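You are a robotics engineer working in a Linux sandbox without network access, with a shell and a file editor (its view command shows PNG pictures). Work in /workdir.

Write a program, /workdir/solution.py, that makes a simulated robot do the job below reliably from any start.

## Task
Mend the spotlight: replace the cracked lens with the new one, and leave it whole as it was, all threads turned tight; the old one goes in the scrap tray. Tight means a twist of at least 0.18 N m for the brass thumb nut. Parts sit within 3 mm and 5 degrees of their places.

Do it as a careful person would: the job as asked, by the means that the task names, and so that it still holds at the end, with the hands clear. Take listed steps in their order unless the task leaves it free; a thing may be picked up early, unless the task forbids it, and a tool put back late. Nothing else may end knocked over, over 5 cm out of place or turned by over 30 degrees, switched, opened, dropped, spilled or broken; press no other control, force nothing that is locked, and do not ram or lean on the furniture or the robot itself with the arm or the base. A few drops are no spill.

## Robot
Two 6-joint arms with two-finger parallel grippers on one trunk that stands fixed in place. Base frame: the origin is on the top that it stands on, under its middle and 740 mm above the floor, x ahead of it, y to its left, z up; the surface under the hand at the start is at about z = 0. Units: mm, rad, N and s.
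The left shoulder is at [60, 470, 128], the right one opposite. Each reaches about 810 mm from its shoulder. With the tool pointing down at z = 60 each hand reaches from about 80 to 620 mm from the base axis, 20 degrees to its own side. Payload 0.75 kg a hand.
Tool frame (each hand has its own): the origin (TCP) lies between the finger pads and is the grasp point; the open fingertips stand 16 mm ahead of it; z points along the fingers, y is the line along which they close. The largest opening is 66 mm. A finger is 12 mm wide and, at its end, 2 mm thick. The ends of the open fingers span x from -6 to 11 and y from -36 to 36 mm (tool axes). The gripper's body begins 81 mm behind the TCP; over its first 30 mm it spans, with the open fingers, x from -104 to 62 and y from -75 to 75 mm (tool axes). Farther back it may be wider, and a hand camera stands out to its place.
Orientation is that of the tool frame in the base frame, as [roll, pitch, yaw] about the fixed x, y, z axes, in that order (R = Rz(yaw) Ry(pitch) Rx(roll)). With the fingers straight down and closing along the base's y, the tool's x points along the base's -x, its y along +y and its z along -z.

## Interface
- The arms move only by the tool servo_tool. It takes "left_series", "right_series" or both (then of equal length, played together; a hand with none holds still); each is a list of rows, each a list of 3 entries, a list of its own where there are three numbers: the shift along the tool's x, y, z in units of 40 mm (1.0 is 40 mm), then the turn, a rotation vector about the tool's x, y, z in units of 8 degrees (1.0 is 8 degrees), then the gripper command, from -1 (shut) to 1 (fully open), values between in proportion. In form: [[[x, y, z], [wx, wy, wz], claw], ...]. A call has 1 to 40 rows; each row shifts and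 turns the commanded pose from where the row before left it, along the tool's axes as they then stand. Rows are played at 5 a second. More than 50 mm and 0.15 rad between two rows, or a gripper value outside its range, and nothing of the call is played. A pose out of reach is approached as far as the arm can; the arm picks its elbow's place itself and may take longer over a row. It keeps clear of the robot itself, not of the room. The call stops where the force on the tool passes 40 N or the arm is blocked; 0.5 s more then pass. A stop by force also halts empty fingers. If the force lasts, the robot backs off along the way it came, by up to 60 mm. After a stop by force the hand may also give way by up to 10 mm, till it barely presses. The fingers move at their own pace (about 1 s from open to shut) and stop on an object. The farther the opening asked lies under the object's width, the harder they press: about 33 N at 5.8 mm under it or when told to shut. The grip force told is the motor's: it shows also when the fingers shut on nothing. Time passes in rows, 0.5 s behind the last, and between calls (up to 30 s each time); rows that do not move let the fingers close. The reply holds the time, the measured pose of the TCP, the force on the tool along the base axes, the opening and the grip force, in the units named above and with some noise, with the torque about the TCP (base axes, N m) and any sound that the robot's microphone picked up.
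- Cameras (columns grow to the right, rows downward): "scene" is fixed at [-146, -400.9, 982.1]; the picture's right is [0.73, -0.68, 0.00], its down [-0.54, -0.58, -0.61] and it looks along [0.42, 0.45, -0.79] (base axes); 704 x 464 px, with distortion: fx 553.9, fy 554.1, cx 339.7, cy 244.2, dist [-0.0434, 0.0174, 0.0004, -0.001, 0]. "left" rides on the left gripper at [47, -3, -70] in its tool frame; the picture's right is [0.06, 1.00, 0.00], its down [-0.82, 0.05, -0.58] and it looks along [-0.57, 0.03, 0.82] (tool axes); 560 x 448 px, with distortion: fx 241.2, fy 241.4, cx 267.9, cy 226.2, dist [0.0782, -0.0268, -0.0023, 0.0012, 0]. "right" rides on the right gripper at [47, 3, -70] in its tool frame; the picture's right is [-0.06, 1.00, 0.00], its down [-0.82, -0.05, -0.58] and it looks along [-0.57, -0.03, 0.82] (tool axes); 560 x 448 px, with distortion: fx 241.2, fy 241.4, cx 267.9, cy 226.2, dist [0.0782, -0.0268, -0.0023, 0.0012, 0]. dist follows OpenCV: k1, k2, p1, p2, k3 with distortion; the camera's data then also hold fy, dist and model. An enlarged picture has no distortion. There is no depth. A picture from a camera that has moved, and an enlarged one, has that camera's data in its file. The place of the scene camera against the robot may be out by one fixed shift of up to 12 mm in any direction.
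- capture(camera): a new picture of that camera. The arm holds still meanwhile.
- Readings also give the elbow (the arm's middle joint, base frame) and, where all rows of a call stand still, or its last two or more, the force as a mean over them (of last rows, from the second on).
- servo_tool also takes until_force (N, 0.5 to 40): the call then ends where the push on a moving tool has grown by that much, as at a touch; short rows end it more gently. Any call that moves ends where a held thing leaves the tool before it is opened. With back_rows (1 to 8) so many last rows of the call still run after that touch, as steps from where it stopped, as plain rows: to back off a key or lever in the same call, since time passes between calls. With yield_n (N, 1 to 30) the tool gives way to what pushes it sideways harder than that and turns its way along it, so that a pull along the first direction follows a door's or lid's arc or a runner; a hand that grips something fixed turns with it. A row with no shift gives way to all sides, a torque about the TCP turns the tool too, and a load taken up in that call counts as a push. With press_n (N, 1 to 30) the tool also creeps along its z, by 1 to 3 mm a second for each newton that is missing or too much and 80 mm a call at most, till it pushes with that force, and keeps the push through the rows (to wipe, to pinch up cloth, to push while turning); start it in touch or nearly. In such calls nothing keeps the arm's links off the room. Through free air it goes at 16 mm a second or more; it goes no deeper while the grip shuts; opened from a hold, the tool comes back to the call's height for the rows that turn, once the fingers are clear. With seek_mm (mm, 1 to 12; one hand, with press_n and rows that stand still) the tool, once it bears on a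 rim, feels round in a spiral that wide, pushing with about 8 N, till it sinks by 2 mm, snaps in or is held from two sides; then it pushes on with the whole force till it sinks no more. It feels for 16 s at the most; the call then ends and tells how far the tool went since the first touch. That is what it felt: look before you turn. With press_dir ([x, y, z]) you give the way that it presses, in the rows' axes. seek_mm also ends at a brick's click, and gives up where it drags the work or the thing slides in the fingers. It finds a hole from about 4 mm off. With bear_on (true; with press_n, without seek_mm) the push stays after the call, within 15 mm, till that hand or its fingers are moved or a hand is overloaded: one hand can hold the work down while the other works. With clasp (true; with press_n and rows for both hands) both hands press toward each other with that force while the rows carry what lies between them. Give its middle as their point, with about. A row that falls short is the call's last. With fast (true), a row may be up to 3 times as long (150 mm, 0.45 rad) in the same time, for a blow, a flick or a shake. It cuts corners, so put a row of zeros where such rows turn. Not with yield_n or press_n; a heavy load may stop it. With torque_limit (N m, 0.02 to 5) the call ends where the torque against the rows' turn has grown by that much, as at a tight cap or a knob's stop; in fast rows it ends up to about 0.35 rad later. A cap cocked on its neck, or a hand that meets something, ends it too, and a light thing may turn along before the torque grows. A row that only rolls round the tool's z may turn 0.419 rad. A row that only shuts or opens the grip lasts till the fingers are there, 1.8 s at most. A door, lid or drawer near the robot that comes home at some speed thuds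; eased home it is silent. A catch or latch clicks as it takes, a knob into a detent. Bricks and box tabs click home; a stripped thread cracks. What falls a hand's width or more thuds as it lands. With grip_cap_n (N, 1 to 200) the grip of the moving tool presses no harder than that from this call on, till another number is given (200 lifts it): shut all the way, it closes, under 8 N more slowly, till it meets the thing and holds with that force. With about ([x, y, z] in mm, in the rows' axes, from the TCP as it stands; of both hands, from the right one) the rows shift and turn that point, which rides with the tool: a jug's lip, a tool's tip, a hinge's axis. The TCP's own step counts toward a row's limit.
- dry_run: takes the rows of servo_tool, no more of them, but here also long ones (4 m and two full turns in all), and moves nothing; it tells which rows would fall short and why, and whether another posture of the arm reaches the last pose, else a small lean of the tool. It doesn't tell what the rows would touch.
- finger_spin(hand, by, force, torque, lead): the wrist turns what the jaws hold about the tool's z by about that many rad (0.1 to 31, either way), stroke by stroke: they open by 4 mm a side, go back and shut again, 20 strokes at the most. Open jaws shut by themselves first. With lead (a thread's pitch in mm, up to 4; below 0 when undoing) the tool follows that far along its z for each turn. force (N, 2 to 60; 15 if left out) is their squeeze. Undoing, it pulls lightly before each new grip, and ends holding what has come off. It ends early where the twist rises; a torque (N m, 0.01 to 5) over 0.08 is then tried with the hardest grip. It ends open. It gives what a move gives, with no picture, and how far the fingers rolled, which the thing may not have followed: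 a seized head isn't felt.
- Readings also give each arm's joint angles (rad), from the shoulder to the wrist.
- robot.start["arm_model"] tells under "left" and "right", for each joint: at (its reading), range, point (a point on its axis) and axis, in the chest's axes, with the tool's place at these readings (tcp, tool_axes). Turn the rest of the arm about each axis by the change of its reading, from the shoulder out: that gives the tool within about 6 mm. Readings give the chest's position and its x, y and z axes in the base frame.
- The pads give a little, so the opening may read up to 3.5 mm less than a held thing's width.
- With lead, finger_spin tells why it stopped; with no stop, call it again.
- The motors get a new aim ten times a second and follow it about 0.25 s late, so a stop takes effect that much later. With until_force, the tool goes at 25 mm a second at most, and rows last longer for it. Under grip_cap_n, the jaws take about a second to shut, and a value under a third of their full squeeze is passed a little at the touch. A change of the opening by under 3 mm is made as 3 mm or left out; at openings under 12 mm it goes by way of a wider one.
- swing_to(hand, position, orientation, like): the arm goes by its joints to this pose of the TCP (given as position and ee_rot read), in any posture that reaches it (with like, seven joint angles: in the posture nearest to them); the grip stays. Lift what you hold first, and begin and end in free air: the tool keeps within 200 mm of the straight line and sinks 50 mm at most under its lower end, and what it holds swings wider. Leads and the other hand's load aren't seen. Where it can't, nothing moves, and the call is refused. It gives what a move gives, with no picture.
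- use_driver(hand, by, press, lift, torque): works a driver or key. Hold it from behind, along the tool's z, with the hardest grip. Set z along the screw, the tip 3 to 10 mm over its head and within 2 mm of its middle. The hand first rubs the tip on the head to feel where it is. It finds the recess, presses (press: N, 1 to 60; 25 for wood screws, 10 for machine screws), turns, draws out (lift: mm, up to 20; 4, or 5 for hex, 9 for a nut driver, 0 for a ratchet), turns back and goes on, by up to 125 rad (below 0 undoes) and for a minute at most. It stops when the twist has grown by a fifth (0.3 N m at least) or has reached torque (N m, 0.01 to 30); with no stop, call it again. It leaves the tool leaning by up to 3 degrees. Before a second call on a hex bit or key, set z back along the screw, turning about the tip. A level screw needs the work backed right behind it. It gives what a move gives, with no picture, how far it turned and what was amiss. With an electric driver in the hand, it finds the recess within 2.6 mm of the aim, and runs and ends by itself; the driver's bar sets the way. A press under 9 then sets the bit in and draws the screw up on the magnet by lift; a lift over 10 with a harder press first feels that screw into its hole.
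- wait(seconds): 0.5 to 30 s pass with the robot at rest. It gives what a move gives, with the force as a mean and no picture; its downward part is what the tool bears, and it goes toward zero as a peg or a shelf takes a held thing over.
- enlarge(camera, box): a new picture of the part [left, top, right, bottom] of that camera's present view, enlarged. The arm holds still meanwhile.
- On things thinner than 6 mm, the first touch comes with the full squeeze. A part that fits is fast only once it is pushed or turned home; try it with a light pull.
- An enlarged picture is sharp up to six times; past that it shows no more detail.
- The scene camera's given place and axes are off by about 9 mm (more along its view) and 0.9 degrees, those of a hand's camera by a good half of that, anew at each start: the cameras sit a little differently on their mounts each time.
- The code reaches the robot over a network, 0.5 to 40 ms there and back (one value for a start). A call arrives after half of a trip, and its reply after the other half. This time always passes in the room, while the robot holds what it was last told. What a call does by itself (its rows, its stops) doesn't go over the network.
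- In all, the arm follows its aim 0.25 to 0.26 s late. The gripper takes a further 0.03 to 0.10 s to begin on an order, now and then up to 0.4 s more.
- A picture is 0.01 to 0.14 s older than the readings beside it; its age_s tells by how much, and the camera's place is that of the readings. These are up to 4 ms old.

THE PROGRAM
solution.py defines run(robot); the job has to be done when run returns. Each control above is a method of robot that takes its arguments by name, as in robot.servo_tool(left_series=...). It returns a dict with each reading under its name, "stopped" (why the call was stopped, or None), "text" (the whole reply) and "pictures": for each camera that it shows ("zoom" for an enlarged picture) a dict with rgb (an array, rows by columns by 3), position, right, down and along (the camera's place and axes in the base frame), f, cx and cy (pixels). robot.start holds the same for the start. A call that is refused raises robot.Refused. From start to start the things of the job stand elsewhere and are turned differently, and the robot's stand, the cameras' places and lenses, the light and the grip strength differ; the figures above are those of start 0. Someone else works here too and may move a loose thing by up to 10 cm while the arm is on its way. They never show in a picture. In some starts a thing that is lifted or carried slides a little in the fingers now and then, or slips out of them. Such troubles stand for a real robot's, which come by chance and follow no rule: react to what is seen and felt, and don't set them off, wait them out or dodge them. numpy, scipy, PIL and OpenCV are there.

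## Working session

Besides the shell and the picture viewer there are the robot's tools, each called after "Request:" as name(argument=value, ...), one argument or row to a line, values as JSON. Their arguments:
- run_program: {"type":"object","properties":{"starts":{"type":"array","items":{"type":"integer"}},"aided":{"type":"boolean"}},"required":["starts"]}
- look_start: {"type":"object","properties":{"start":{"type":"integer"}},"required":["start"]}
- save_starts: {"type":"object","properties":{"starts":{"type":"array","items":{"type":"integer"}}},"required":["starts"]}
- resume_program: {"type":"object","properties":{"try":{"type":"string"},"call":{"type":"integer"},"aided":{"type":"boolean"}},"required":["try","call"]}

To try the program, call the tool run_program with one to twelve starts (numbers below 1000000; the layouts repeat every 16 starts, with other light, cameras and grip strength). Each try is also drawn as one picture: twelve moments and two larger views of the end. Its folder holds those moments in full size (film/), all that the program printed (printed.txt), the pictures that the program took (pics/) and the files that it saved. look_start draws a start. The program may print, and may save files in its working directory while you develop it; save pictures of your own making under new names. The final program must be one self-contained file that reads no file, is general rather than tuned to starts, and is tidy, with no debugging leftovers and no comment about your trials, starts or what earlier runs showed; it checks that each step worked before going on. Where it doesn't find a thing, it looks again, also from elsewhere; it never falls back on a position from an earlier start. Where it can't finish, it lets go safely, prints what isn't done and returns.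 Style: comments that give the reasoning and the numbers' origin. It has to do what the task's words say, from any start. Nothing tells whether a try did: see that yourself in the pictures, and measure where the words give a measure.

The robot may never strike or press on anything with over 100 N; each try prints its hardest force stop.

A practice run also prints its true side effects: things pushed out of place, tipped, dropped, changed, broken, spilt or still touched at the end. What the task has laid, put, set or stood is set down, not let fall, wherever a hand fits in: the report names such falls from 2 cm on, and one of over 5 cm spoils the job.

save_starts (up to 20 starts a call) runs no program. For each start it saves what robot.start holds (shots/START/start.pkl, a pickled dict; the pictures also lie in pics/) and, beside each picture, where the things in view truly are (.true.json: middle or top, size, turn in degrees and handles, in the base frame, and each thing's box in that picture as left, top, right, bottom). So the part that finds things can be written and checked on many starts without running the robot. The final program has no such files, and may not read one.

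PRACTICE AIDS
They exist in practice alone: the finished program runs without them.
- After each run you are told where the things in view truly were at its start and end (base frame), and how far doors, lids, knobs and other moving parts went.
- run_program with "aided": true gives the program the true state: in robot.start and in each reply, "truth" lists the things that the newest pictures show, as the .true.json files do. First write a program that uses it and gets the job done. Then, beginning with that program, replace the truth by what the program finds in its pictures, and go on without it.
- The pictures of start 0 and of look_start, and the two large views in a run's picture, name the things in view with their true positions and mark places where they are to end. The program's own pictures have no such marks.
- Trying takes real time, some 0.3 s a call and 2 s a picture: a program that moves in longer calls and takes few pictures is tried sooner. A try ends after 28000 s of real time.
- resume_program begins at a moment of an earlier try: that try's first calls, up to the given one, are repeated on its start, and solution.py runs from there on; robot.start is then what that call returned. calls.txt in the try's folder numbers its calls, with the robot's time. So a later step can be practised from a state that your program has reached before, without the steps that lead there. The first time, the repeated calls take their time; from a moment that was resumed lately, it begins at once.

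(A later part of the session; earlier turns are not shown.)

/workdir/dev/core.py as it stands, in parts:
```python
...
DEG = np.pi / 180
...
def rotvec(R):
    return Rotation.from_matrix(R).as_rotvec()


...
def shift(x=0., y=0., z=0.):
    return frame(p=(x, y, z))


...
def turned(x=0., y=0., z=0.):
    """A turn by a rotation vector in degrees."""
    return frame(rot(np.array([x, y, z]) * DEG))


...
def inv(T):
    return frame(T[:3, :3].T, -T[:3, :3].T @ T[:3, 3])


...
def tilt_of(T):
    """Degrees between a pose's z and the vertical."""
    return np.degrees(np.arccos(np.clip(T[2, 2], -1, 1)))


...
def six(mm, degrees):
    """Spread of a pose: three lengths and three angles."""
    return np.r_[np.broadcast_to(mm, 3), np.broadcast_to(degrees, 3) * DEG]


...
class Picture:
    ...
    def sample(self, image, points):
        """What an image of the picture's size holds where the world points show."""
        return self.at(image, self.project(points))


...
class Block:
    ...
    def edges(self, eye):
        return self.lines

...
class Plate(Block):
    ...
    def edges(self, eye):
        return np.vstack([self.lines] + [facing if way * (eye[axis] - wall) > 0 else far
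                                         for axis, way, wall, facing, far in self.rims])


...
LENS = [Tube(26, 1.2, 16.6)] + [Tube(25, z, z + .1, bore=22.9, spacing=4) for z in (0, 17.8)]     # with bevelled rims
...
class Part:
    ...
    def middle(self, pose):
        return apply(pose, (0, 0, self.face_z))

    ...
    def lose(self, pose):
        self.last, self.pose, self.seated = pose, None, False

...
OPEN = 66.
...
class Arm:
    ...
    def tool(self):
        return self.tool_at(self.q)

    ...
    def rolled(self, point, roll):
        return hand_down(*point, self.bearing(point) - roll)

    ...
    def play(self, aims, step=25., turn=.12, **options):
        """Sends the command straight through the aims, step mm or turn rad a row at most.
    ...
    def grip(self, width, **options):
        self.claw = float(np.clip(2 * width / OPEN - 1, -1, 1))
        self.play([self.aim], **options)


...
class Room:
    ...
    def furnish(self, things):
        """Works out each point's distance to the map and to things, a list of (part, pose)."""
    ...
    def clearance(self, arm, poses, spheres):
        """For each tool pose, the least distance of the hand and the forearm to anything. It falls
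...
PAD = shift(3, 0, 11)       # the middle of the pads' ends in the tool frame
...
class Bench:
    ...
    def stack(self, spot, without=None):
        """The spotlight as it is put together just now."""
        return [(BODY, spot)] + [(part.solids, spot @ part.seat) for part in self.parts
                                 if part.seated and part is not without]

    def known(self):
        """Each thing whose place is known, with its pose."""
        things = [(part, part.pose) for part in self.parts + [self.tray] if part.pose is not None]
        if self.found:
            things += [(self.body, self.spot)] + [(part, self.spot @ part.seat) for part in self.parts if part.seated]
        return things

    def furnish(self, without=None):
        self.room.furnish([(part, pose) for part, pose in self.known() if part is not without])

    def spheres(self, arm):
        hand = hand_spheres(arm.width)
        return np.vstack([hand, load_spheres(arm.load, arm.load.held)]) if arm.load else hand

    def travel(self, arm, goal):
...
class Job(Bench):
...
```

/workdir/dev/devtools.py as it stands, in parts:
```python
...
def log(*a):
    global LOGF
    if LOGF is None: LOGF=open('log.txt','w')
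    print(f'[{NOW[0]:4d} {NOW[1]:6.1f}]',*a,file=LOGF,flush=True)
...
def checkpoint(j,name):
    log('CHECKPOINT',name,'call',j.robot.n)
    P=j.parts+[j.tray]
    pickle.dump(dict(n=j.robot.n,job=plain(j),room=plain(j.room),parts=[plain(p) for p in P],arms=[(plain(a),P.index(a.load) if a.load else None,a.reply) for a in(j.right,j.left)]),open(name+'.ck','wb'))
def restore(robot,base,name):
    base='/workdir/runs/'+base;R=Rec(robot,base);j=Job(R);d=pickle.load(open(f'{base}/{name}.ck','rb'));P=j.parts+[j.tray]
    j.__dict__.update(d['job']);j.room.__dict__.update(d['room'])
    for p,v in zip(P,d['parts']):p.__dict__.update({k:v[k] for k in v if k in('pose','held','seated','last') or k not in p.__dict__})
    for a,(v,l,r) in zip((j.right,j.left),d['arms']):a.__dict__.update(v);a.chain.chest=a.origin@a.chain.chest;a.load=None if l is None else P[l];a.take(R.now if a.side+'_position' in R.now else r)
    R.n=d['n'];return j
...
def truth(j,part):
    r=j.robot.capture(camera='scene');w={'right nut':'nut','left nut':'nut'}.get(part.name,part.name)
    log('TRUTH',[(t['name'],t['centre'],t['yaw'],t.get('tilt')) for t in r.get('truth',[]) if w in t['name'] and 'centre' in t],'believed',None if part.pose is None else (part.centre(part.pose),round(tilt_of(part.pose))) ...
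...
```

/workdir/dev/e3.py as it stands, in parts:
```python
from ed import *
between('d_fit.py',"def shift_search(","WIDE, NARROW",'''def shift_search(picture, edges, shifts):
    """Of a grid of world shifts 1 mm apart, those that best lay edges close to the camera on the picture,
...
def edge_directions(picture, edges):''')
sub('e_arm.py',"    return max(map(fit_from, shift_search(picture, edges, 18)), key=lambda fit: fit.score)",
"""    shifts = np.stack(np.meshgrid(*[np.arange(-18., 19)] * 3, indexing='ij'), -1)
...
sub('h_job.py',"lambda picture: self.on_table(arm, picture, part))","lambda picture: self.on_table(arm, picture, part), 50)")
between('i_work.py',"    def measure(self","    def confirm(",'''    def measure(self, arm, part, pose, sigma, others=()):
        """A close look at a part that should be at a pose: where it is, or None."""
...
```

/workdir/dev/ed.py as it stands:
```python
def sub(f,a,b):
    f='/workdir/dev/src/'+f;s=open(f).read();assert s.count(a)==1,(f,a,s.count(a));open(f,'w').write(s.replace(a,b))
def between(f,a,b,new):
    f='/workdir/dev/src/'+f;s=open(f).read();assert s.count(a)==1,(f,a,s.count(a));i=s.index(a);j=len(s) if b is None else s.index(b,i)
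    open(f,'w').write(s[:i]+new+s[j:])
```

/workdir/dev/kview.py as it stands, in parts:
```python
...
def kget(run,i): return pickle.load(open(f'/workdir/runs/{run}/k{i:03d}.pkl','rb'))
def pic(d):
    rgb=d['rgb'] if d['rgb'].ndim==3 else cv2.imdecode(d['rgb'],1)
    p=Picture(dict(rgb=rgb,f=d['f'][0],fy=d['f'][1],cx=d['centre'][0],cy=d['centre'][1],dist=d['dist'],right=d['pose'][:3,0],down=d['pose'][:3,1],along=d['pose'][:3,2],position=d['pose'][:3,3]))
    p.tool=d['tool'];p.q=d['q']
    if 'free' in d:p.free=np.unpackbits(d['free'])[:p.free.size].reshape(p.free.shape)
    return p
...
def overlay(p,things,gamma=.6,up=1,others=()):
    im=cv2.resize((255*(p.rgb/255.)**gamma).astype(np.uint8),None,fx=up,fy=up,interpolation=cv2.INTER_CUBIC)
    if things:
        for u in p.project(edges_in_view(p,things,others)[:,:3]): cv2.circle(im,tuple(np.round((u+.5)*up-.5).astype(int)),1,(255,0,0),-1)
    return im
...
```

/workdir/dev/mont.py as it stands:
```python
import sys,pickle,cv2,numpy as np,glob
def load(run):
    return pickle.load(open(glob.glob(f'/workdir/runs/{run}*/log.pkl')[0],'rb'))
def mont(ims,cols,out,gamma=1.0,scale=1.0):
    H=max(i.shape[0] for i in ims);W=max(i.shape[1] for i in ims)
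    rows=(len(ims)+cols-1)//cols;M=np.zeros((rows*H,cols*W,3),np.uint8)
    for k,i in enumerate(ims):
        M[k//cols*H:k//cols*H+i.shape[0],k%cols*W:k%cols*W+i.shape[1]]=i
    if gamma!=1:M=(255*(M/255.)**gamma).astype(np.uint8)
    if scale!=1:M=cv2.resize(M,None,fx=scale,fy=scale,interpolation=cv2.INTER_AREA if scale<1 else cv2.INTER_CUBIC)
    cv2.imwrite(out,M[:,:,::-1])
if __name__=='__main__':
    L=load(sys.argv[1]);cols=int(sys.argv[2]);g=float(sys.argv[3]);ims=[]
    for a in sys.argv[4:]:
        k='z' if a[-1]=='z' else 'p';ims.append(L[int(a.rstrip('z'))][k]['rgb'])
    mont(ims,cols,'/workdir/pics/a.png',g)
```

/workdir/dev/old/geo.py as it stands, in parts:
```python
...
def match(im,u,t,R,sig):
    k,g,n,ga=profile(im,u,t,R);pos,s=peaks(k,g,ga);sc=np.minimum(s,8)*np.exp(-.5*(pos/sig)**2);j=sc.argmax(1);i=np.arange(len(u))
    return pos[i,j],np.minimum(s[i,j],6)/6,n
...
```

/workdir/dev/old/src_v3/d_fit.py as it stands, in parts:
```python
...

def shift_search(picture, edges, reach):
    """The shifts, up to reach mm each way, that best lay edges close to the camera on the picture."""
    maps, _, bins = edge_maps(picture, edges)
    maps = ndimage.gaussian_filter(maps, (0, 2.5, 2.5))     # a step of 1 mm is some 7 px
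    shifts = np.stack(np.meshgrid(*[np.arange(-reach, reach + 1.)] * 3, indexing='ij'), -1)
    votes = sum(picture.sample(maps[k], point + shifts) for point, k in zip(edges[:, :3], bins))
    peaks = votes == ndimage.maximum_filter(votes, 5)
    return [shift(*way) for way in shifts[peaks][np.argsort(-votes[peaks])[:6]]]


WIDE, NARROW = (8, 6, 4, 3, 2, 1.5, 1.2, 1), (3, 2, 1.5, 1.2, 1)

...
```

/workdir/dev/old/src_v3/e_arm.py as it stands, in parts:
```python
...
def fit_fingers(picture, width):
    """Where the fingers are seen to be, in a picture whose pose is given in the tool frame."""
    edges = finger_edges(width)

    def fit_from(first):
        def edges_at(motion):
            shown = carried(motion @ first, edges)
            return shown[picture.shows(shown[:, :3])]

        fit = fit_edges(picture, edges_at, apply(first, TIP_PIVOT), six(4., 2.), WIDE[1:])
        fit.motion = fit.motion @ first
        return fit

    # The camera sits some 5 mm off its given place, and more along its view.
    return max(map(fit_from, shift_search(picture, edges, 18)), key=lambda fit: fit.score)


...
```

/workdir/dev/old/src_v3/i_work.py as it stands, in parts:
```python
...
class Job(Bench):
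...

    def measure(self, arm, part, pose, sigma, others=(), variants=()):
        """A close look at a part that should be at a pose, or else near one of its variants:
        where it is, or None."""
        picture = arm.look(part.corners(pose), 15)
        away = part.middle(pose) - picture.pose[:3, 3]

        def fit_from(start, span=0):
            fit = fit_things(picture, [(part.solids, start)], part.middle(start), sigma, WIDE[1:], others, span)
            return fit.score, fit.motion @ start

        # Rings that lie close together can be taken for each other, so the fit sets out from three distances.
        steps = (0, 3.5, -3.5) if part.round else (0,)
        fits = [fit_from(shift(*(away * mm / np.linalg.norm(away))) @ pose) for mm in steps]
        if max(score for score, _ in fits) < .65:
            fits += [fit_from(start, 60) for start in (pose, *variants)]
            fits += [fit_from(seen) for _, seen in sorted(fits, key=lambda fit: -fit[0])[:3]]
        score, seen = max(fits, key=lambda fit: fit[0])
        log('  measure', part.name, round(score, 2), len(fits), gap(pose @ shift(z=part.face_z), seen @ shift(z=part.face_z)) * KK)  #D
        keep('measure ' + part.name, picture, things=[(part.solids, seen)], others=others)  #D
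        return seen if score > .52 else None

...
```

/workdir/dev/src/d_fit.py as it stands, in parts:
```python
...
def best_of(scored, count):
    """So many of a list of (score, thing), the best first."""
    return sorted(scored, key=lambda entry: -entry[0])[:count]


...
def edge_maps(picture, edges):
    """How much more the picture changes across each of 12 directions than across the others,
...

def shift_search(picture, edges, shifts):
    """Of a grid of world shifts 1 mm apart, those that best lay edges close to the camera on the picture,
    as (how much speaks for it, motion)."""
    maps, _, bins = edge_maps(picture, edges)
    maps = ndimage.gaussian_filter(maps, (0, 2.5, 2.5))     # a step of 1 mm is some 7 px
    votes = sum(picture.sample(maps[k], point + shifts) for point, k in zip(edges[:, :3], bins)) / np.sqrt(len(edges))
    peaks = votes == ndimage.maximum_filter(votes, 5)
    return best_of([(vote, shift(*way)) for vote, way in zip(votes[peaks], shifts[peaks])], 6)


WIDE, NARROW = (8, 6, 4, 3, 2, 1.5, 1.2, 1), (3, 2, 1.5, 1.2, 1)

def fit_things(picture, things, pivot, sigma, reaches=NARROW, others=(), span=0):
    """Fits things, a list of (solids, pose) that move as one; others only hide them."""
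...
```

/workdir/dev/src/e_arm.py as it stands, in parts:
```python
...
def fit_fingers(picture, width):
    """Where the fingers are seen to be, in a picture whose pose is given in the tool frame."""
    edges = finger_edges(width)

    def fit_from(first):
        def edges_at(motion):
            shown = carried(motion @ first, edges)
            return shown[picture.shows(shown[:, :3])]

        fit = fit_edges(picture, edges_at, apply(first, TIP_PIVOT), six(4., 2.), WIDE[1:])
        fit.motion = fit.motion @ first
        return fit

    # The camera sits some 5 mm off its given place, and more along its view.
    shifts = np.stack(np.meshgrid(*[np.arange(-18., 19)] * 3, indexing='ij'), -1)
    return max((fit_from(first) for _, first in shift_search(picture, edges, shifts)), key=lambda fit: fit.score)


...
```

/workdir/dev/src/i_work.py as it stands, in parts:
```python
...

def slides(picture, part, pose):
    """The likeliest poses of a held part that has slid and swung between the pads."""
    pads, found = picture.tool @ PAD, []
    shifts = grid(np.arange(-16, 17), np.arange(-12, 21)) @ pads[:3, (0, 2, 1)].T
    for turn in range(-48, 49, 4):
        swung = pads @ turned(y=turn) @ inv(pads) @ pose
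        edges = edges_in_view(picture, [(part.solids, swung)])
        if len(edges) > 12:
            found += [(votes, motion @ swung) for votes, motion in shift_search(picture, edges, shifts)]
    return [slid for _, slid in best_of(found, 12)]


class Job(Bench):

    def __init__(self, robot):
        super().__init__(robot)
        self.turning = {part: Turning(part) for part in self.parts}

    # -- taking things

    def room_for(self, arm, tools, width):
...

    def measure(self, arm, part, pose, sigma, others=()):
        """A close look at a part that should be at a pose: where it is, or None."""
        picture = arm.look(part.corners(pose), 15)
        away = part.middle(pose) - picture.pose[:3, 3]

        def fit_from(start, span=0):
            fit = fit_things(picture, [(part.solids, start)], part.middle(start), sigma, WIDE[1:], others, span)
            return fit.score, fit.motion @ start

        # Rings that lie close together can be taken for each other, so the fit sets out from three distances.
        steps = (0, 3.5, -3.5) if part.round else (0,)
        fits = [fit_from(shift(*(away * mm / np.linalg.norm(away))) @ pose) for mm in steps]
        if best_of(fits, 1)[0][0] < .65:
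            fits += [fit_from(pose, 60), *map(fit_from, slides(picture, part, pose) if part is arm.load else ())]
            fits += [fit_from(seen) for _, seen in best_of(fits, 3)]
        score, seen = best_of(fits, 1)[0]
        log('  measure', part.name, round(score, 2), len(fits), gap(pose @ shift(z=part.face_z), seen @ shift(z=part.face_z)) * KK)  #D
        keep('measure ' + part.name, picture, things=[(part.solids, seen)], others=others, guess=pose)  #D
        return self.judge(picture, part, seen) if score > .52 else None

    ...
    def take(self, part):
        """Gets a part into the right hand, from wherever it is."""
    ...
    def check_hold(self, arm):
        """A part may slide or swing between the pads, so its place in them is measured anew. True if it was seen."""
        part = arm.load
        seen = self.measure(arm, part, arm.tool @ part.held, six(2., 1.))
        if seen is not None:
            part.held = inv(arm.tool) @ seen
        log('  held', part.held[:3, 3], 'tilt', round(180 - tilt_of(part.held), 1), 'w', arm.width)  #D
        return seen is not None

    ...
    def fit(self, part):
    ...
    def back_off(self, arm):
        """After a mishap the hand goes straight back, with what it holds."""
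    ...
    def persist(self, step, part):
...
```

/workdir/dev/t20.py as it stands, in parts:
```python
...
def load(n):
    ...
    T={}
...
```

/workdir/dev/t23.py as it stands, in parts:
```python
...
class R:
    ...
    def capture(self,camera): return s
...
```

```bash
cd /workdir/dev; cat > t42.py <<'E'
from kview import *
import time
class R: start=pickle.load(open('/workdir/runs/029_start53/start.pkl','rb'))
j=Job(R);ims=[]
for i in (11,):
    d=kget('029_start53',i);p=pic(d);part=j.new_lens;res=[]
    for turn in range(-40,41,10):
      for z in (30,34,38):
        s=p.tool@shift(0,0,z)@turned(y=turn)@turned(y=180)
        for k in range(3):
            f=fit_things(p,[(LENS,s)],part.middle(s),six(5.,5.),WIDE,span=60 if k==0 else 0);s=f.motion@s
        res.append((f.score,s))
    for sc,s in best_of(res,4):
        h=inv(p.tool)@s;print(round(sc,2),h[:3,3],rotvec(h[:3,:3]@turned(y=180)[:3,:3])/DEG,h[:3,2]);ims.append(overlay(p,[(LENS,s)]))
mont(ims,4,'/workdir/pics/a.png')
E
python3 t42.py
```

```text
0.85 [-0.53  0.19 32.47] [ -0.19 -10.27  -0.04] [ 0.18 -0.   -0.98]
0.85 [-0.53  0.19 32.47] [ -0.19 -10.27  -0.06] [ 0.18 -0.   -0.98]
0.85 [-0.53  0.19 32.47] [ -0.19 -10.27  -0.09] [ 0.18 -0.   -0.98]
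0.85 [-0.53  0.19 32.47] [ -0.2  -10.27  -0.05] [ 0.18 -0.   -0.98]
```

View /workdir/pics/a.png

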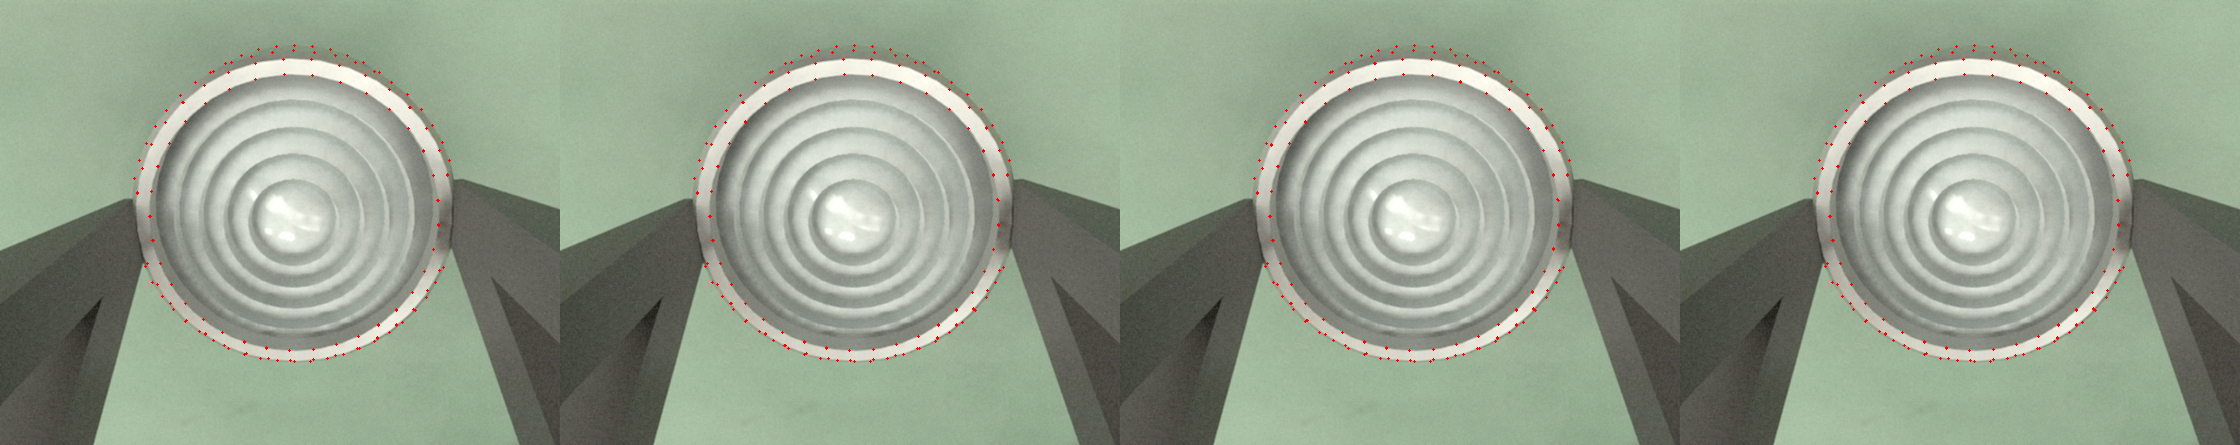

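```bash
cd /workdir/dev; cat > e4.py <<'E'
from ed import *
between('d_fit.py',"def shift_search(","WIDE, NARROW",'''def shift_search(picture, edges, reach):
    """The shifts, up to reach mm each way, that best lay edges close to the camera on the picture."""
    maps, _, bins = edge_maps(picture, edges)
    maps = ndimage.gaussian_filter(maps, (0, 2.5, 2.5))     # a step of 1 mm is some 7 px
    shifts = np.stack(np.meshgrid(*[np.arange(-reach, reach + 1.)] * 3, indexing='ij'), -1)
    votes = sum(picture.sample(maps[k], point + shifts) for point, k in zip(edges[:, :3], bins))
    peaks = votes == ndimage.maximum_filter(votes, 5)
    return [shift(*way) for _, way in best_of(zip(votes[peaks], shifts[peaks]), 6)]


''')
sub('e_arm.py',"""    shifts = np.stack(np.meshgrid(*[np.arange(-18., 19)] * 3, indexing='ij'), -1)
    return max((fit_from(first) for _, first in shift_search(picture, edges, shifts)), key=lambda fit: fit.score)""",
"    return max(map(fit_from, shift_search(picture, edges, 18)), key=lambda fit: fit.score)")
between('i_work.py',"def slides(picture","class Job(Bench)","")
sub('i_work.py','''    def measure(self, arm, part, pose, sigma, others=()):
        """A close look at a part that should be at a pose: where it is, or None."""''','''    def measure(self, arm, part, pose, sigma, others=(), variants=()):
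        """A close look at a part that should be at a pose, or else near one of its variants:
        where it is, or None."""''')
sub('i_work.py',"""fits += [fit_from(pose, 60), *map(fit_from, slides(picture, part, pose) if part is arm.load else ())]
            fits += [fit_from(seen) for _, seen in best_of(fits, 3)]""","""fits += [fit_from(start, 70) for start in (pose, *variants)]
            fits += [fit_from(seen) for _, seen in best_of(fits, 6)]""")
sub('i_work.py',"""        part = arm.load
        seen = self.measure(arm, part, arm.tool @ part.held, six(2., 1.))
""","""        part, pads, pose = arm.load, arm.tool @ PAD, arm.tool @ arm.load.held
        slides = [pads @ shift(z=mm) @ turned(y=turn) @ inv(pads) @ pose
                  for turn in range(-40, 41, 8) for mm in range(-4, 18, 3)]
        seen = self.measure(arm, part, pose, six(2., 1.), variants=slides)
""")
E
python3 e4.py && ./build.sh devtools.py && cat > t42.py <<'E'
from kview import *
import time
class R: start=pickle.load(open('/workdir/runs/029_start53/start.pkl','rb'))
j=Job(R);ims=[]
for i in (11,12,13,14):
    d=kget('029_start53',i);p=pic(d);part=j.new_lens
    class A:
        tool=p.tool;load=part
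        def look(*a):return p
    part.held=shift(1.2,0,22.28)@turned(y=170.1)
    t=time.time();ok=j.check_hold(A);h=part.held
    print(ok,h[:3,3],180-tilt_of(h),round(time.time()-t,1))
E
python3 t42.py
cat > y6.py <<'E'


# practice only: drops parts onto all sorts of things and has them recovered
def drop(j,part,rng):
    arm=j.right;j.take(part)
    for _ in range(20):
        targets=[(p,q) for p,q in j.known()]
        p,q=targets[rng.integers(len(targets))];a=rng.uniform(0,6.28)
        xy=q[:2,3]+rng.uniform(.3,1.3)*(min(p.size[:2])/2+(0 if rng.random()<.6 else 50))*np.array([np.cos(a),np.sin(a)])
        j.furnish();goal=None
        for z in np.arange(rng.uniform(60,200),330,15):
            g=arm.rolled((*xy,z),rng.uniform(-1.5,1.5))@turned(y=rng.uniform(-12,12))
            if j.room.clearance(arm,[g],j.spheres(arm))[0]>14:goal=g;break
        if goal is not None:break
    j.travel(arm,goal);P=arm.tool@part.held
    arm.claw=float(np.clip(2*(arm.gripped+12)/OPEN-1,-1,1));arm.play([arm.aim]*2);arm.load=None;part.lose(P);arm.grip(0)
    j.robot.wait(seconds=1.5);r=j.robot.capture(camera='scene');w='nut' if 'nut' in part.name else part.name
    log('DROP',part.name,'over',p.name,P[:3,3].round(),'->',[(t['centre'],t['yaw'],t.get('tilt')) for t in r.get('truth',[]) if w in t['name'] and 'centre' in t])
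    j.back_off(arm)
def run(robot):
    j=restore(robot,BASE,CK);rng=np.random.default_rng(SEED);ok=0
    for n in range(COUNT):
        part=eval(PARTS[n%len(PARTS)])
        try:
            j.persist(lambda p:drop(j,p,rng),part);checkpoint(j,f'd{n}')
            j.persist(j.park,part);truth(j,part);ok+=1
        except Trouble as e:
            log('TROUBLE',e);PARTS[n%len(PARTS)]=PARTS[(n+1)%len(PARTS)]
    log('END',ok,'of',COUNT);print('recovered',ok,'of',COUNT)
E
cat > y7.py <<'E'
BASE,CK,SEED,COUNT='028_start36','s6',1,16
PARTS=['j.retainer','j.nuts[0]','j.shade','j.new_lens','j.retainer','j.nuts[1]','j.shade','j.nuts[0]']
E
./build.sh devtools.py y6.py y7.py; grep CHECKP /workdir/runs/028_start36/log.txt | awk '{printf "%s=%s ",$(NF-2),$NF}'; echo;  grep CHECKP /workdir/runs/028_start48/log.txt | awk '{printf "%s=%s ",$(NF-2),$NF}'
```

```text
s11=53 s10=53 s9=101 s8=152 s7=178 s6=203 s5=236 s4=270 s3=317 s2=353 s1=419 s0=486 
s11=44 s10=110 s9=159 s8=207 s7=232 s6=257 s5=289 s4=321 s3=367 s2=404 s1=481 s0=543 Traceback (most recent call last):
  File "/workdir/dev/t42.py", line 11, in <module>
    t=time.time();ok=j.check_hold(A);h=part.held
                     ~~~~~~~~~~~~^^^
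  File "/workdir/dev/core.py", line 1699, in check_hold
    log('  held', part.held[:3, 3], 'tilt', round(180 - tilt_of(part.held), 1), 'w', arm.width)  #D
                                                                                     ^^^^^^^^^
AttributeError: type object 'A' has no attribute 'width'
```

```bash
cd /workdir/dev; sed -i 's/tool=p.tool;load=part/tool=p.tool;load=part;width=50/' t42.py; python3 t42.py
```

```text
True [-0.53  0.19 32.47] 10.275177087673057 3.3
True [-0.33  0.18 32.27] 9.784074541376157 3.3
True [-0.01  0.04 32.38] 9.171701970530364 3.3
True [-0.04  0.19 32.15] 9.721745580413597 3.2
```

Request:
resume_program(
  try="028_start36",
  call=203,
  aided=true,
)

```text
start 36: the program ran to its end; ended at 2675 s after 1664 calls; force stops 0; side effects: none; picture: runs/030_start36/film.png
truly, at the start (base frame, mm): new lens middle [168.0, 29.0, 9.0], turned 120.0 degrees; lens retainer middle [290.0, -80.0, 137.0], turned -90.0 degrees; light shade middle [290.0, -80.0, 174.0], turned -90.0 degrees; brass thumb nut middle [290.0, -20.0, 160.0], turned -90.0 degrees; brass thumb nut middle [290.0, -140.0, 160.0], turned -90.0 degrees; cracked lens middle [290.0, -80.0, 134.0], turned -90.0 degrees; scrap tray top [386.0, -383.0, 4.0], turned -103.0 degrees; scrap tray middle [386.0, -383.0, 15.0], turned -103.0 degrees; leaflet middle [497.0, 292.0, 133.0], turned -110.0 degrees; stopwatch middle [160.0, 340.0, 9.0], turned -78.0 degrees
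truly, at the end (base frame, mm): new lens middle [206.0, 50.0, 9.0], turned 19.0 degrees; lens retainer middle [96.0, -122.0, 12.0], turned -120.0 degrees; light shade middle [205.0, -285.0, 26.0], turned -59.0 degrees; brass thumb nut middle [83.0, -127.0, 9.0], turned -97.0 degrees; brass thumb nut middle [407.0, -327.0, 15.0], turned 145.0 degrees; cracked lens middle [291.0, -81.0, 134.0], turned -101.0 degrees; scrap tray top [389.0, -383.0, 4.0], turned -102.0 degrees; leaflet middle [497.0, 292.0, 133.0], turned -110.0 degrees; stopwatch middle [160.0, 340.0, 9.0], turned -78.0 degrees; scrap tray middle [389.0, -383.0, 15.0], turned -102.0 degrees
hand can get at the left nut.
Trying again: neither hand can get at the left nut.
Trying again: neither hand can get at the right nut.
Trying again: neither hand can get at the right nut.
Trying again: neither hand can get at the right nut.
Trying again: neither hand can get at the right nut.
Trying again: neither hand can get at the right nut.
Trying again: neither hand can get at the right nut.
Trying again: neither hand can get at the right nut.
Trying again: neither hand can get at the right nut.
Trying again: the retainer is not where it was.
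Trying again: neither hand can get at the right nut.
Trying again: neither hand can get at the right nut.
Trying again: neither hand can get at the right nut.
Trying again: neither hand can get at the right nut.
Trying again: neither hand can get at the right nut.
Trying again: neither hand can get at the right nut.
Trying again: neither hand can get at the right nut.
Trying again: neither hand can get at the right nut.
Trying again: neither hand can get at the right nut.
Trying again: neither hand can get at the right nut.
Trying again: something keeps the fingers off the shade.
Trying again: the new lens is not where it was.
Trying again: the left hand has no free way.
Trying again: the left hand has no free way.
Trying again: the left hand has no free way.
Trying again: the left hand has no free way.
Trying again: the left hand has no free way.
Trying again: the left hand has no free way.
Trying again: the left hand has no free way.
Trying again: the left hand has no free way.
Trying again: the left hand has no free way.
Trying again: the left hand has no free way.
Trying again: the right nut finds no footing there.
Trying again: the right nut finds no footing there.
Trying again: the right nut finds no footing there.
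Trying again: the right nut finds no footing there.
Trying again: the right nut finds no footing there.
Trying again: the right nut finds no footing there.
Trying again: neither hand can get at the right nut.
Trying again: neither hand can get at the right nut.
Trying again: neither hand can get at the right nut.
Trying again: neither hand can get at the right nut.
Trying again: neither hand can get at the right nut.
Trying again: neither hand can get at the right nut.
Trying again: neither hand can get at the right nut.
Trying again: neither hand can get at the right nut.
Trying again: neither hand can get at the right nut.
Trying again: neither hand can get at the right nut.
recovered 12 of 16
```

```bash
cd /workdir/dev; cat > ld <<'E'
#!/bin/bash
# usage: ld RUNPREFIX [width]: drops and what followed, repeats left out
for r in /workdir/runs/$1*; do echo "== $(basename $r)"; grep -h 'DROP\|MISHAP\|TROUBLE\|identify\| move \|  # \| pic .* identify' $r/log.txt | grep -v 'torque_limit\|heard: thud$' | python3 -c "
import sys,re
seen={};mute=False;last=''
for l in sys.stdin:
    l=l.rstrip()
    if ' pic ' in l:
        if last:print(last,'k'+l.split('pic ')[1].split()[0]);last=''
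        continue
    if 'DROP' in l:seen={};mute=False
    if 'TROUBLE' in l:seen={};mute=False
    if mute:continue
    t=re.sub(r'^\[ *(\d+) +[\d.]+\] *',r'\1 ',l)
    if 'identify' in l:
        m=re.match(r'(\d+) identify (.*?) (\d+) \[\((\S+), (\d+), (\d+), (\[.*?\])\)(?:, \((\S+), \d+, (\d+))?.*\] (\[.*\]) (\d+)',t)
        last=f'{m[1]}  id {m[2]} n{m[3]} {m[4]}/{m[5]} off{m[7]} 2nd {m[8]}@{m[9]} at {[round(float(v)) for v in m[10][1:-1].split()]} tilt {m[11]}';continue
    if ' move ' in t and 'MISHAP' not in t:t=t.split(' pinch')[0]
    print(t[:${2:-150}])
    if 'MISHAP' in l:
        k=l.split('MISHAP')[1];seen[k]=seen.get(k,0)+1;mute=seen[k]>=2
"; done
E
./ld 030
```

```text
== 030_start36
221 DROP retainer over left nut [ 246. -343.   73.] -> [([246.0, -336.0, 12.0], -129.0, 0)]
231  id retainer n108 0.74/237 off[-3.8, 2.2] 2nd 0.74@0 at [244, -343, 9] tilt 2 k3
231 move retainer right cost 2.0 room 14 tilt 2 lean [-8.65  4.61]
276 DROP right nut over left nut [ 210. -327.  139.] -> [([221.0, -329.0, 9.0], 169.0, 0), ([218.0, -204.0, 9.0], -180.0, 0)]
285  id right nut n50 0.8/68 off[-1.7, 0.9] 2nd 0.43@180 at [219, -209, 7] tilt 1 k10
285 move right nut right cost 0.4 room 26 tilt 1 lean [  0.49 -19.28]
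329 DROP shade over left nut [ 213. -323.   82.] -> [([220.0, -333.0, 26.0], -3.0, 0)]
338  id shade n108 0.79/389 off[-0.8, 0.1] 2nd 0.68@0 at [218, -339, 26] tilt 0 k17
357 DROP new lens over spotlight [ 294. -108.  178.] -> [([453.0, -100.0, 9.0], 153.0, 180)]
364  id new lens n30 0.23/223 off[-0.9, 2.6] 2nd 0.23@90 at [350, -119, 156] tilt 93 k21
367  id new lens n30 0.36/81 off[-0.1, 19.8] 2nd 0.35@90 at [355, -76, 158] tilt 110 k23
379  id new lens n26 0.7/236 off[-0.2, 0.7] 2nd 0.31@180 at [455, -111, 9] tilt 1 k25
379 move new lens right cost 7.2 room 24 tilt 179 lean [34.36 20.49]
407 move new lens right cost 2.0 room 27 tilt 90 lean [-19.97 -34.66]
453 DROP retainer over spotlight [323. -94. 175.] -> []
460  id retainer n28 0.25/106 off[-22.0, 3.7] 2nd 0.17@0 at [281, -85, 135] tilt 13 k35
463  id retainer n28 0.3/110 off[-6.0, 1.1] 2nd 0.24@12 at [279, -91, 131] tilt 1 k37
475  id retainer n108 0.71/259 off[-1.2, 0.4] 2nd 0.71@180 at [526, -102, 11] tilt 180 k39
475 move retainer right cost 7.2 room 32 tilt 180 lean [ -2.48 -39.61]
503 move retainer right cost 2.0 room 31 tilt 90 lean [ 34.6  -20.08]
533 move left nut right cost 105.4 room -4 tilt 0 lean [7.04 7.11]
533 MISHAP neither hand can get at the left nut
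542  id left nut n50 0.5/34 off[-0.9, 0.7] 2nd 0.42@180 at [185, -277, 8] tilt 1 k47
542  id left nut n324 0.42/36 off[0.3, 2.4] 2nd 0.42@162 at [205, -275, 16] tilt 164 k48
544  id left nut n50 0.0/0 off[0.0, 0.0] 2nd 0.0@50 at [112, -345, 8] tilt 0 k49
546  id left nut n50 0.38/48 off[0.3, 0.8] 2nd 0.26@50 at [158, -209, 9] tilt 1 k50
552  id left nut n50 0.83/77 off[-1.1, 1.7] 2nd 0.83@50 at [220, -340, 11] tilt 51 k51
552 move left nut right cost 109.0 room -19 tilt 51 lean [31.33 -3.25]
552 MISHAP neither hand can get at the left nut
625 TROUBLE neither hand can get at the left nut
643 DROP shade over new lens [ 177. -168.   98.] -> [([182.0, -154.0, 26.0], -36.0, 0)]
653  id shade n108 0.78/316 off[-0.3, 0.1] 2nd 0.78@0 at [184, -160, 26] tilt 0 k71
653 move shade right cost 3.4 room 6 tilt 0 lean [ 7.95 -6.12]
699 DROP right nut over scrap tray [ 352. -443.  148.] -> [([222.0, -334.0, 11.0], 161.0, 51), ([406.0, -327.0, 15.0], 143.0, 51)]
712  id right nut n50 0.78/75 off[-2.4, 1.7] 2nd 0.77@50 at [219, -339, 9] tilt 51 k78
712 move right nut right cost 105.4 room 0 tilt 51 lean [11.51 -0.39]
712 MISHAP neither hand can get at the right nut
722  id right nut n50 0.79/74 off[-2.4, 1.6] 2nd 0.78@50 at [219, -339, 9] tilt 52 k80
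722 move right nut right cost 105.4 room 0 tilt 52 lean [11.46 -1.57]
722 MISHAP neither hand can get at the right nut
848 DROP retainer over spotlight [ 360. -173.  159.] -> [([444.0, -99.0, 12.0], -106.0, 180)]
855  id retainer n28 0.19/48 off[-0.2, 3.9] 2nd 0.17@0 at [284, -100, 179] tilt 4 k105
858  id retainer n28 0.29/138 off[-11.0, 7.8] 2nd 0.29@0 at [279, -89, 137] tilt 1 k107
864  id retainer n108 0.82/277 off[-0.5, 0.4] 2nd 0.82@180 at [446, -109, 12] tilt 180 k109
864 move retainer right cost 7.2 room 23 tilt 180 lean [ 37.88 -11.55]
891 move retainer right cost 2.0 room 31 tilt 90 lean [ 34.63 -20.02]
938 DROP right nut over shade [ 217. -376.  127.] -> [([267.0, -398.0, 11.0], 139.0, 52), ([406.0, -327.0, 15.0], 143.0, 51)]
947  id right nut n50 0.8/60 off[-2.9, 2.7] 2nd 0.79@50 at [265, -405, 9] tilt 53 k119
947 move right nut right cost 110.5 room -26 tilt 53 lean [-20.47  -9.62]
947 MISHAP neither hand can get at the right nut
957  id right nut n50 0.78/66 off[-1.0, 3.9] 2nd 0.77@50 at [264, -404, 11] tilt 53 k121
957 move right nut right cost 109.6 room -21 tilt 53 lean [-30.78 -12.86]
957 MISHAP neither hand can get at the right nut
1030 TROUBLE neither hand can get at the right nut
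1048 DROP shade over cracked lens [ 310. -110.  180.] -> [([385.0, -62.0, 77.0], 0.0, 65)]
1055  id shade n28 0.14/230 off[-5.5, 3.5] 2nd 0.14@0 at [305, -84, 181] tilt 3 k141
1058  id shade n28 0.14/240 off[3.1, 4.7] 2nd 0.14@0 at [300, -62, 195] tilt 5 k143
1064  id shade n108 0.3/142 off[-2.3, 3.1] 2nd 0.29@133 at [404, -14, 32] tilt 76 k145
1064  id shade n2304 0.44/44 off[-0.1, 4.7] 2nd 0.43@54 at [322, -35, 64] tilt 56 k146
1075  id shade n108 0.21/212 off[-1.6, 2.9] 2nd 0.21@78 at [340, -65, 28] tilt 3 k147
1075  id shade n2304 0.66/241 off[-2.4, 7.7] 2nd 0.64@54 at [388, -71, 77] tilt 64 k148
1075 move shade right cost 17.3 room 2 tilt 64 lean [ 0.09 -5.65]
1087 MISHAP something keeps the fingers off the shade
1092 move shade right cost 17.3 room 2 tilt 65 lean [-0.19 -5.39]
1121 move shade right cost 7.9 room 32 tilt 133 lean [31.15 53.33]
1148 move shade right cost 1.5 room 32 tilt 78 lean [36.84 10.12]
1180 MISHAP the new lens is not where it was
1191  id new lens n26 0.84/233 off[-0.0, 0.1] 2nd 0.84@0 at [151, -211, 9] tilt 0 k162
1209 DROP new lens over spotlight [280. -77. 166.] -> [([250.0, 29.0, 12.0], 82.0, 173)]
1216  id new lens n30 0.24/33 off[7.3, 6.0] 2nd 0.15@90 at [294, 14, 165] tilt 84 k166
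1219  id new lens n30 0.41/75 off[2.0, 13.4] 2nd 0.31@90 at [327, -144, 160] tilt 103 k168
1228  id new lens n26 0.33/230 off[-0.9, 1.7] 2nd 0.28@0 at [255, 21, 9] tilt 178 k170
1228  id new lens n324 0.51/236 off[-7.1, 11.1] 2nd 0.5@18 at [254, 21, 10] tilt 169 k171
1233  id new lens n26 0.46/194 off[1.3, 3.5] 2nd 0.27@0 at [255, 22, 12] tilt 176 k172
1233  id new lens n324 0.35/174 off[-4.5, 12.3] 2nd 0.35@18 at [254, 19, 18] tilt 24 k173
1238  id new lens n26 0.3/227 off[-0.7, 1.5] 2nd 0.3@180 at [255, 21, 9] tilt 2 k174
1238  id new lens n324 0.48/223 off[-3.1, 12.2] 2nd 0.46@162 at [255, 22, 13] tilt 8 k175
1242  id new lens n26 0.42/226 off[4.6, 2.9] 2nd 0.31@180 at [254, 22, 15] tilt 3 k176
1242  id new lens n324 0.7/223 off[-3.6, 11.1] 2nd 0.48@18 at [255, 22, 12] tilt 7 k177
1242 move new lens left cost 8.6 room 17 tilt 173 lean [-36.65   5.21]
1284 move new lens left cost 8.6 room 17 tilt 173 lean [-36.65   5.21]
1312 move new lens left cost 2.6 room 19 tilt 90 lean [ 34.74 -19.83]
1313 MISHAP the left hand has no free way
1320 move new lens left cost 2.6 room 19 tilt 90 lean [ 34.74 -19.83]
1321 MISHAP the left hand has no free way
1381 TROUBLE the left hand has no free way
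1400 DROP retainer over new lens [195.  34.  63.] -> [([210.0, 40.0, 28.0], -88.0, 90)]
1411  id retainer n108 0.64/297 off[-3.8, 0.2] 2nd 0.33@90 at [215, 33, 24] tilt 90 k191
1411 move retainer left cost 7.4 room 22 tilt 90 lean [-49.99  -0.31]
1440 move retainer left cost 2.0 room 32 tilt 90 lean [  0.14 -40.  ]
1488 DROP shade over scrap tray [ 282. -366.  128.] -> [([261.0, -365.0, 42.0], -54.0, 12)]
1498  id shade n108 0.35/395 off[0.5, 3.3] 2nd 0.34@180 at [265, -372, 28] tilt 3 k201
1498  id shade n2304 0.81/410 off[-0.4, 6.6] 2nd 0.81@18 at [258, -371, 41] tilt 11 k202
1498 move shade right cost 0.3 room 29 tilt 11 lean [-10.27  -2.32]
1542 DROP shade over spotlight [281. -75. 174.] -> [([265.0, -63.0, 163.0], 34.0, 25)]
1549  id shade n28 0.2/238 off[-8.2, 6.9] 2nd 0.2@12 at [265, -88, 169] tilt 7 k209
1552  id shade n28 0.16/251 off[0.1, 2.0] 2nd 0.16@12 at [269, -85, 179] tilt 11 k211
1558  id shade n108 0.35/129 off[-0.6, 2.3] 2nd 0.26@78 at [240, -90, 34] tilt 79 k213
1558  id shade n2304 0.49/37 off[3.1, 13.4] 2nd 0.44@90 at [237, -78, 57] tilt 103 k214
1560  id shade n108 0.35/59 off[-1.3, 0.9] 2nd 0.22@78 at [413, -11, 37] tilt 133 k215
1565  id shade n108 0.28/86 off[2.1, 1.4] 2nd 0.28@133 at [208, 50, 39] tilt 134 k216
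1565  id shade n2304 0.48/155 off[0.8, 2.7] 2nd 0.42@108 at [192, 33, 67] tilt 109 k217
1570  id shade n108 0.32/150 off[0.0, 1.4] 2nd 0.28@180 at [198, 37, 27] tilt 179 k218
1570  id shade n2304 0.42/217 off[-1.9, 7.5] 2nd 0.42@72 at [177, 85, 95] tilt 70 k219
1572  id shade n108 0.59/268 off[0.5, 8.4] 2nd 0.33@133 at [193, 124, 36] tilt 8 k220
1572 move shade right cost 0.9 room 26 tilt 8 lean [  3.2  -30.75]
1606  id right nut n50 0.8/72 off[-1.6, 1.5] 2nd 0.78@50 at [248, -421, 10] tilt 51 k225
1606 move right nut right cost 3.8 room 10 tilt 51 lean [-1.26 -0.84]
1628 MISHAP the right nut finds no footing there
1643 MISHAP the right nut finds no footing there
1743 DROP right nut over retainer [  98. -102.  152.] -> [([83.0, -127.0, 9.0], -97.0, 0), ([407.0, -327.0, 15.0], 145.0, 51)]
1753  id right nut n50 0.54/37 off[-1.6, 1.8] 2nd 0.3@180 at [86, -131, 7] tilt 2 k238
1753  id right nut n324 0.73/46 off[-9.6, 6.2] 2nd 0.69@18 at [87, -129, 4] tilt 13 k239
1753 move right nut right cost 106.0 room -4 tilt 13 lean [-17.78   2.66]
1753 MISHAP neither hand can get at the right nut
1765  id right nut n50 0.56/35 off[-1.9, 1.3] 2nd 0.34@180 at [86, -131, 7] tilt 1 k241
1765  id right nut n324 0.6/43 off[-15.7, 4.3] 2nd 0.57@18 at [88, -127, -1] tilt 16 k242
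1765 move right nut right cost 208.3 room -18 tilt 16 lean [13.02 -9.47]
1765 MISHAP neither hand can get at the right nut
1867 TROUBLE neither hand can get at the right nut
```

```bash
cd /workdir/dev; cat build.sh; wc -l src/*.py; ls /workdir /workdir/runs | head -80
```

```text
#!/bin/bash
# usage: build.sh [extra dev files]
cd /workdir/dev; cat src/*.py > core.py; cat core.py "$@" > /workdir/solution.py; python3 -m py_compile /workdir/solution.py
   159 src/a_geometry.py
   127 src/b_solids.py
    37 src/c_parts.py
   127 src/d_fit.py
   136 src/d_search.py
    93 src/e_arm.py
   265 src/f_control.py
   159 src/g_room.py
    47 src/g_turning.py
   371 src/h_job.py
   467 src/i_work.py
  1988 total
/workdir:
__pycache__
dev
pics
runs
shots
show_truth.py
solution.py
start0

/workdir/runs:
002_start10
003_start10
004_start10
005_start1
005_start12
005_start6
006_start1
007_start1
008_start1
009_start1
010_start1
011_start1
012_start1
013_start1
013_start2
013_start3
013_start4
013_start5
013_start6
014_start1
015_start1
016_start1
017_start1
017_start18
017_start39
018_start1
018_start18
021_start13
021_start2
021_start5
021_start6
022_start2
023_start2
024_start0
024_start10
024_start5
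025_start17
025_start19
025_start20
025_start22
025_start23
025_start24
025_start25
025_start27
025_start28
025_start29
025_start30
025_start31
026_start20
026_start23
026_start25
026_start28
026_start29
026_start31
026_start32
026_start34
026_start35
026_start37
026_start42
026_start43
027_start37
028_start36
028_start48
029_start50
029_start51
029_start52
029_start53
029_start54
029_start55
```

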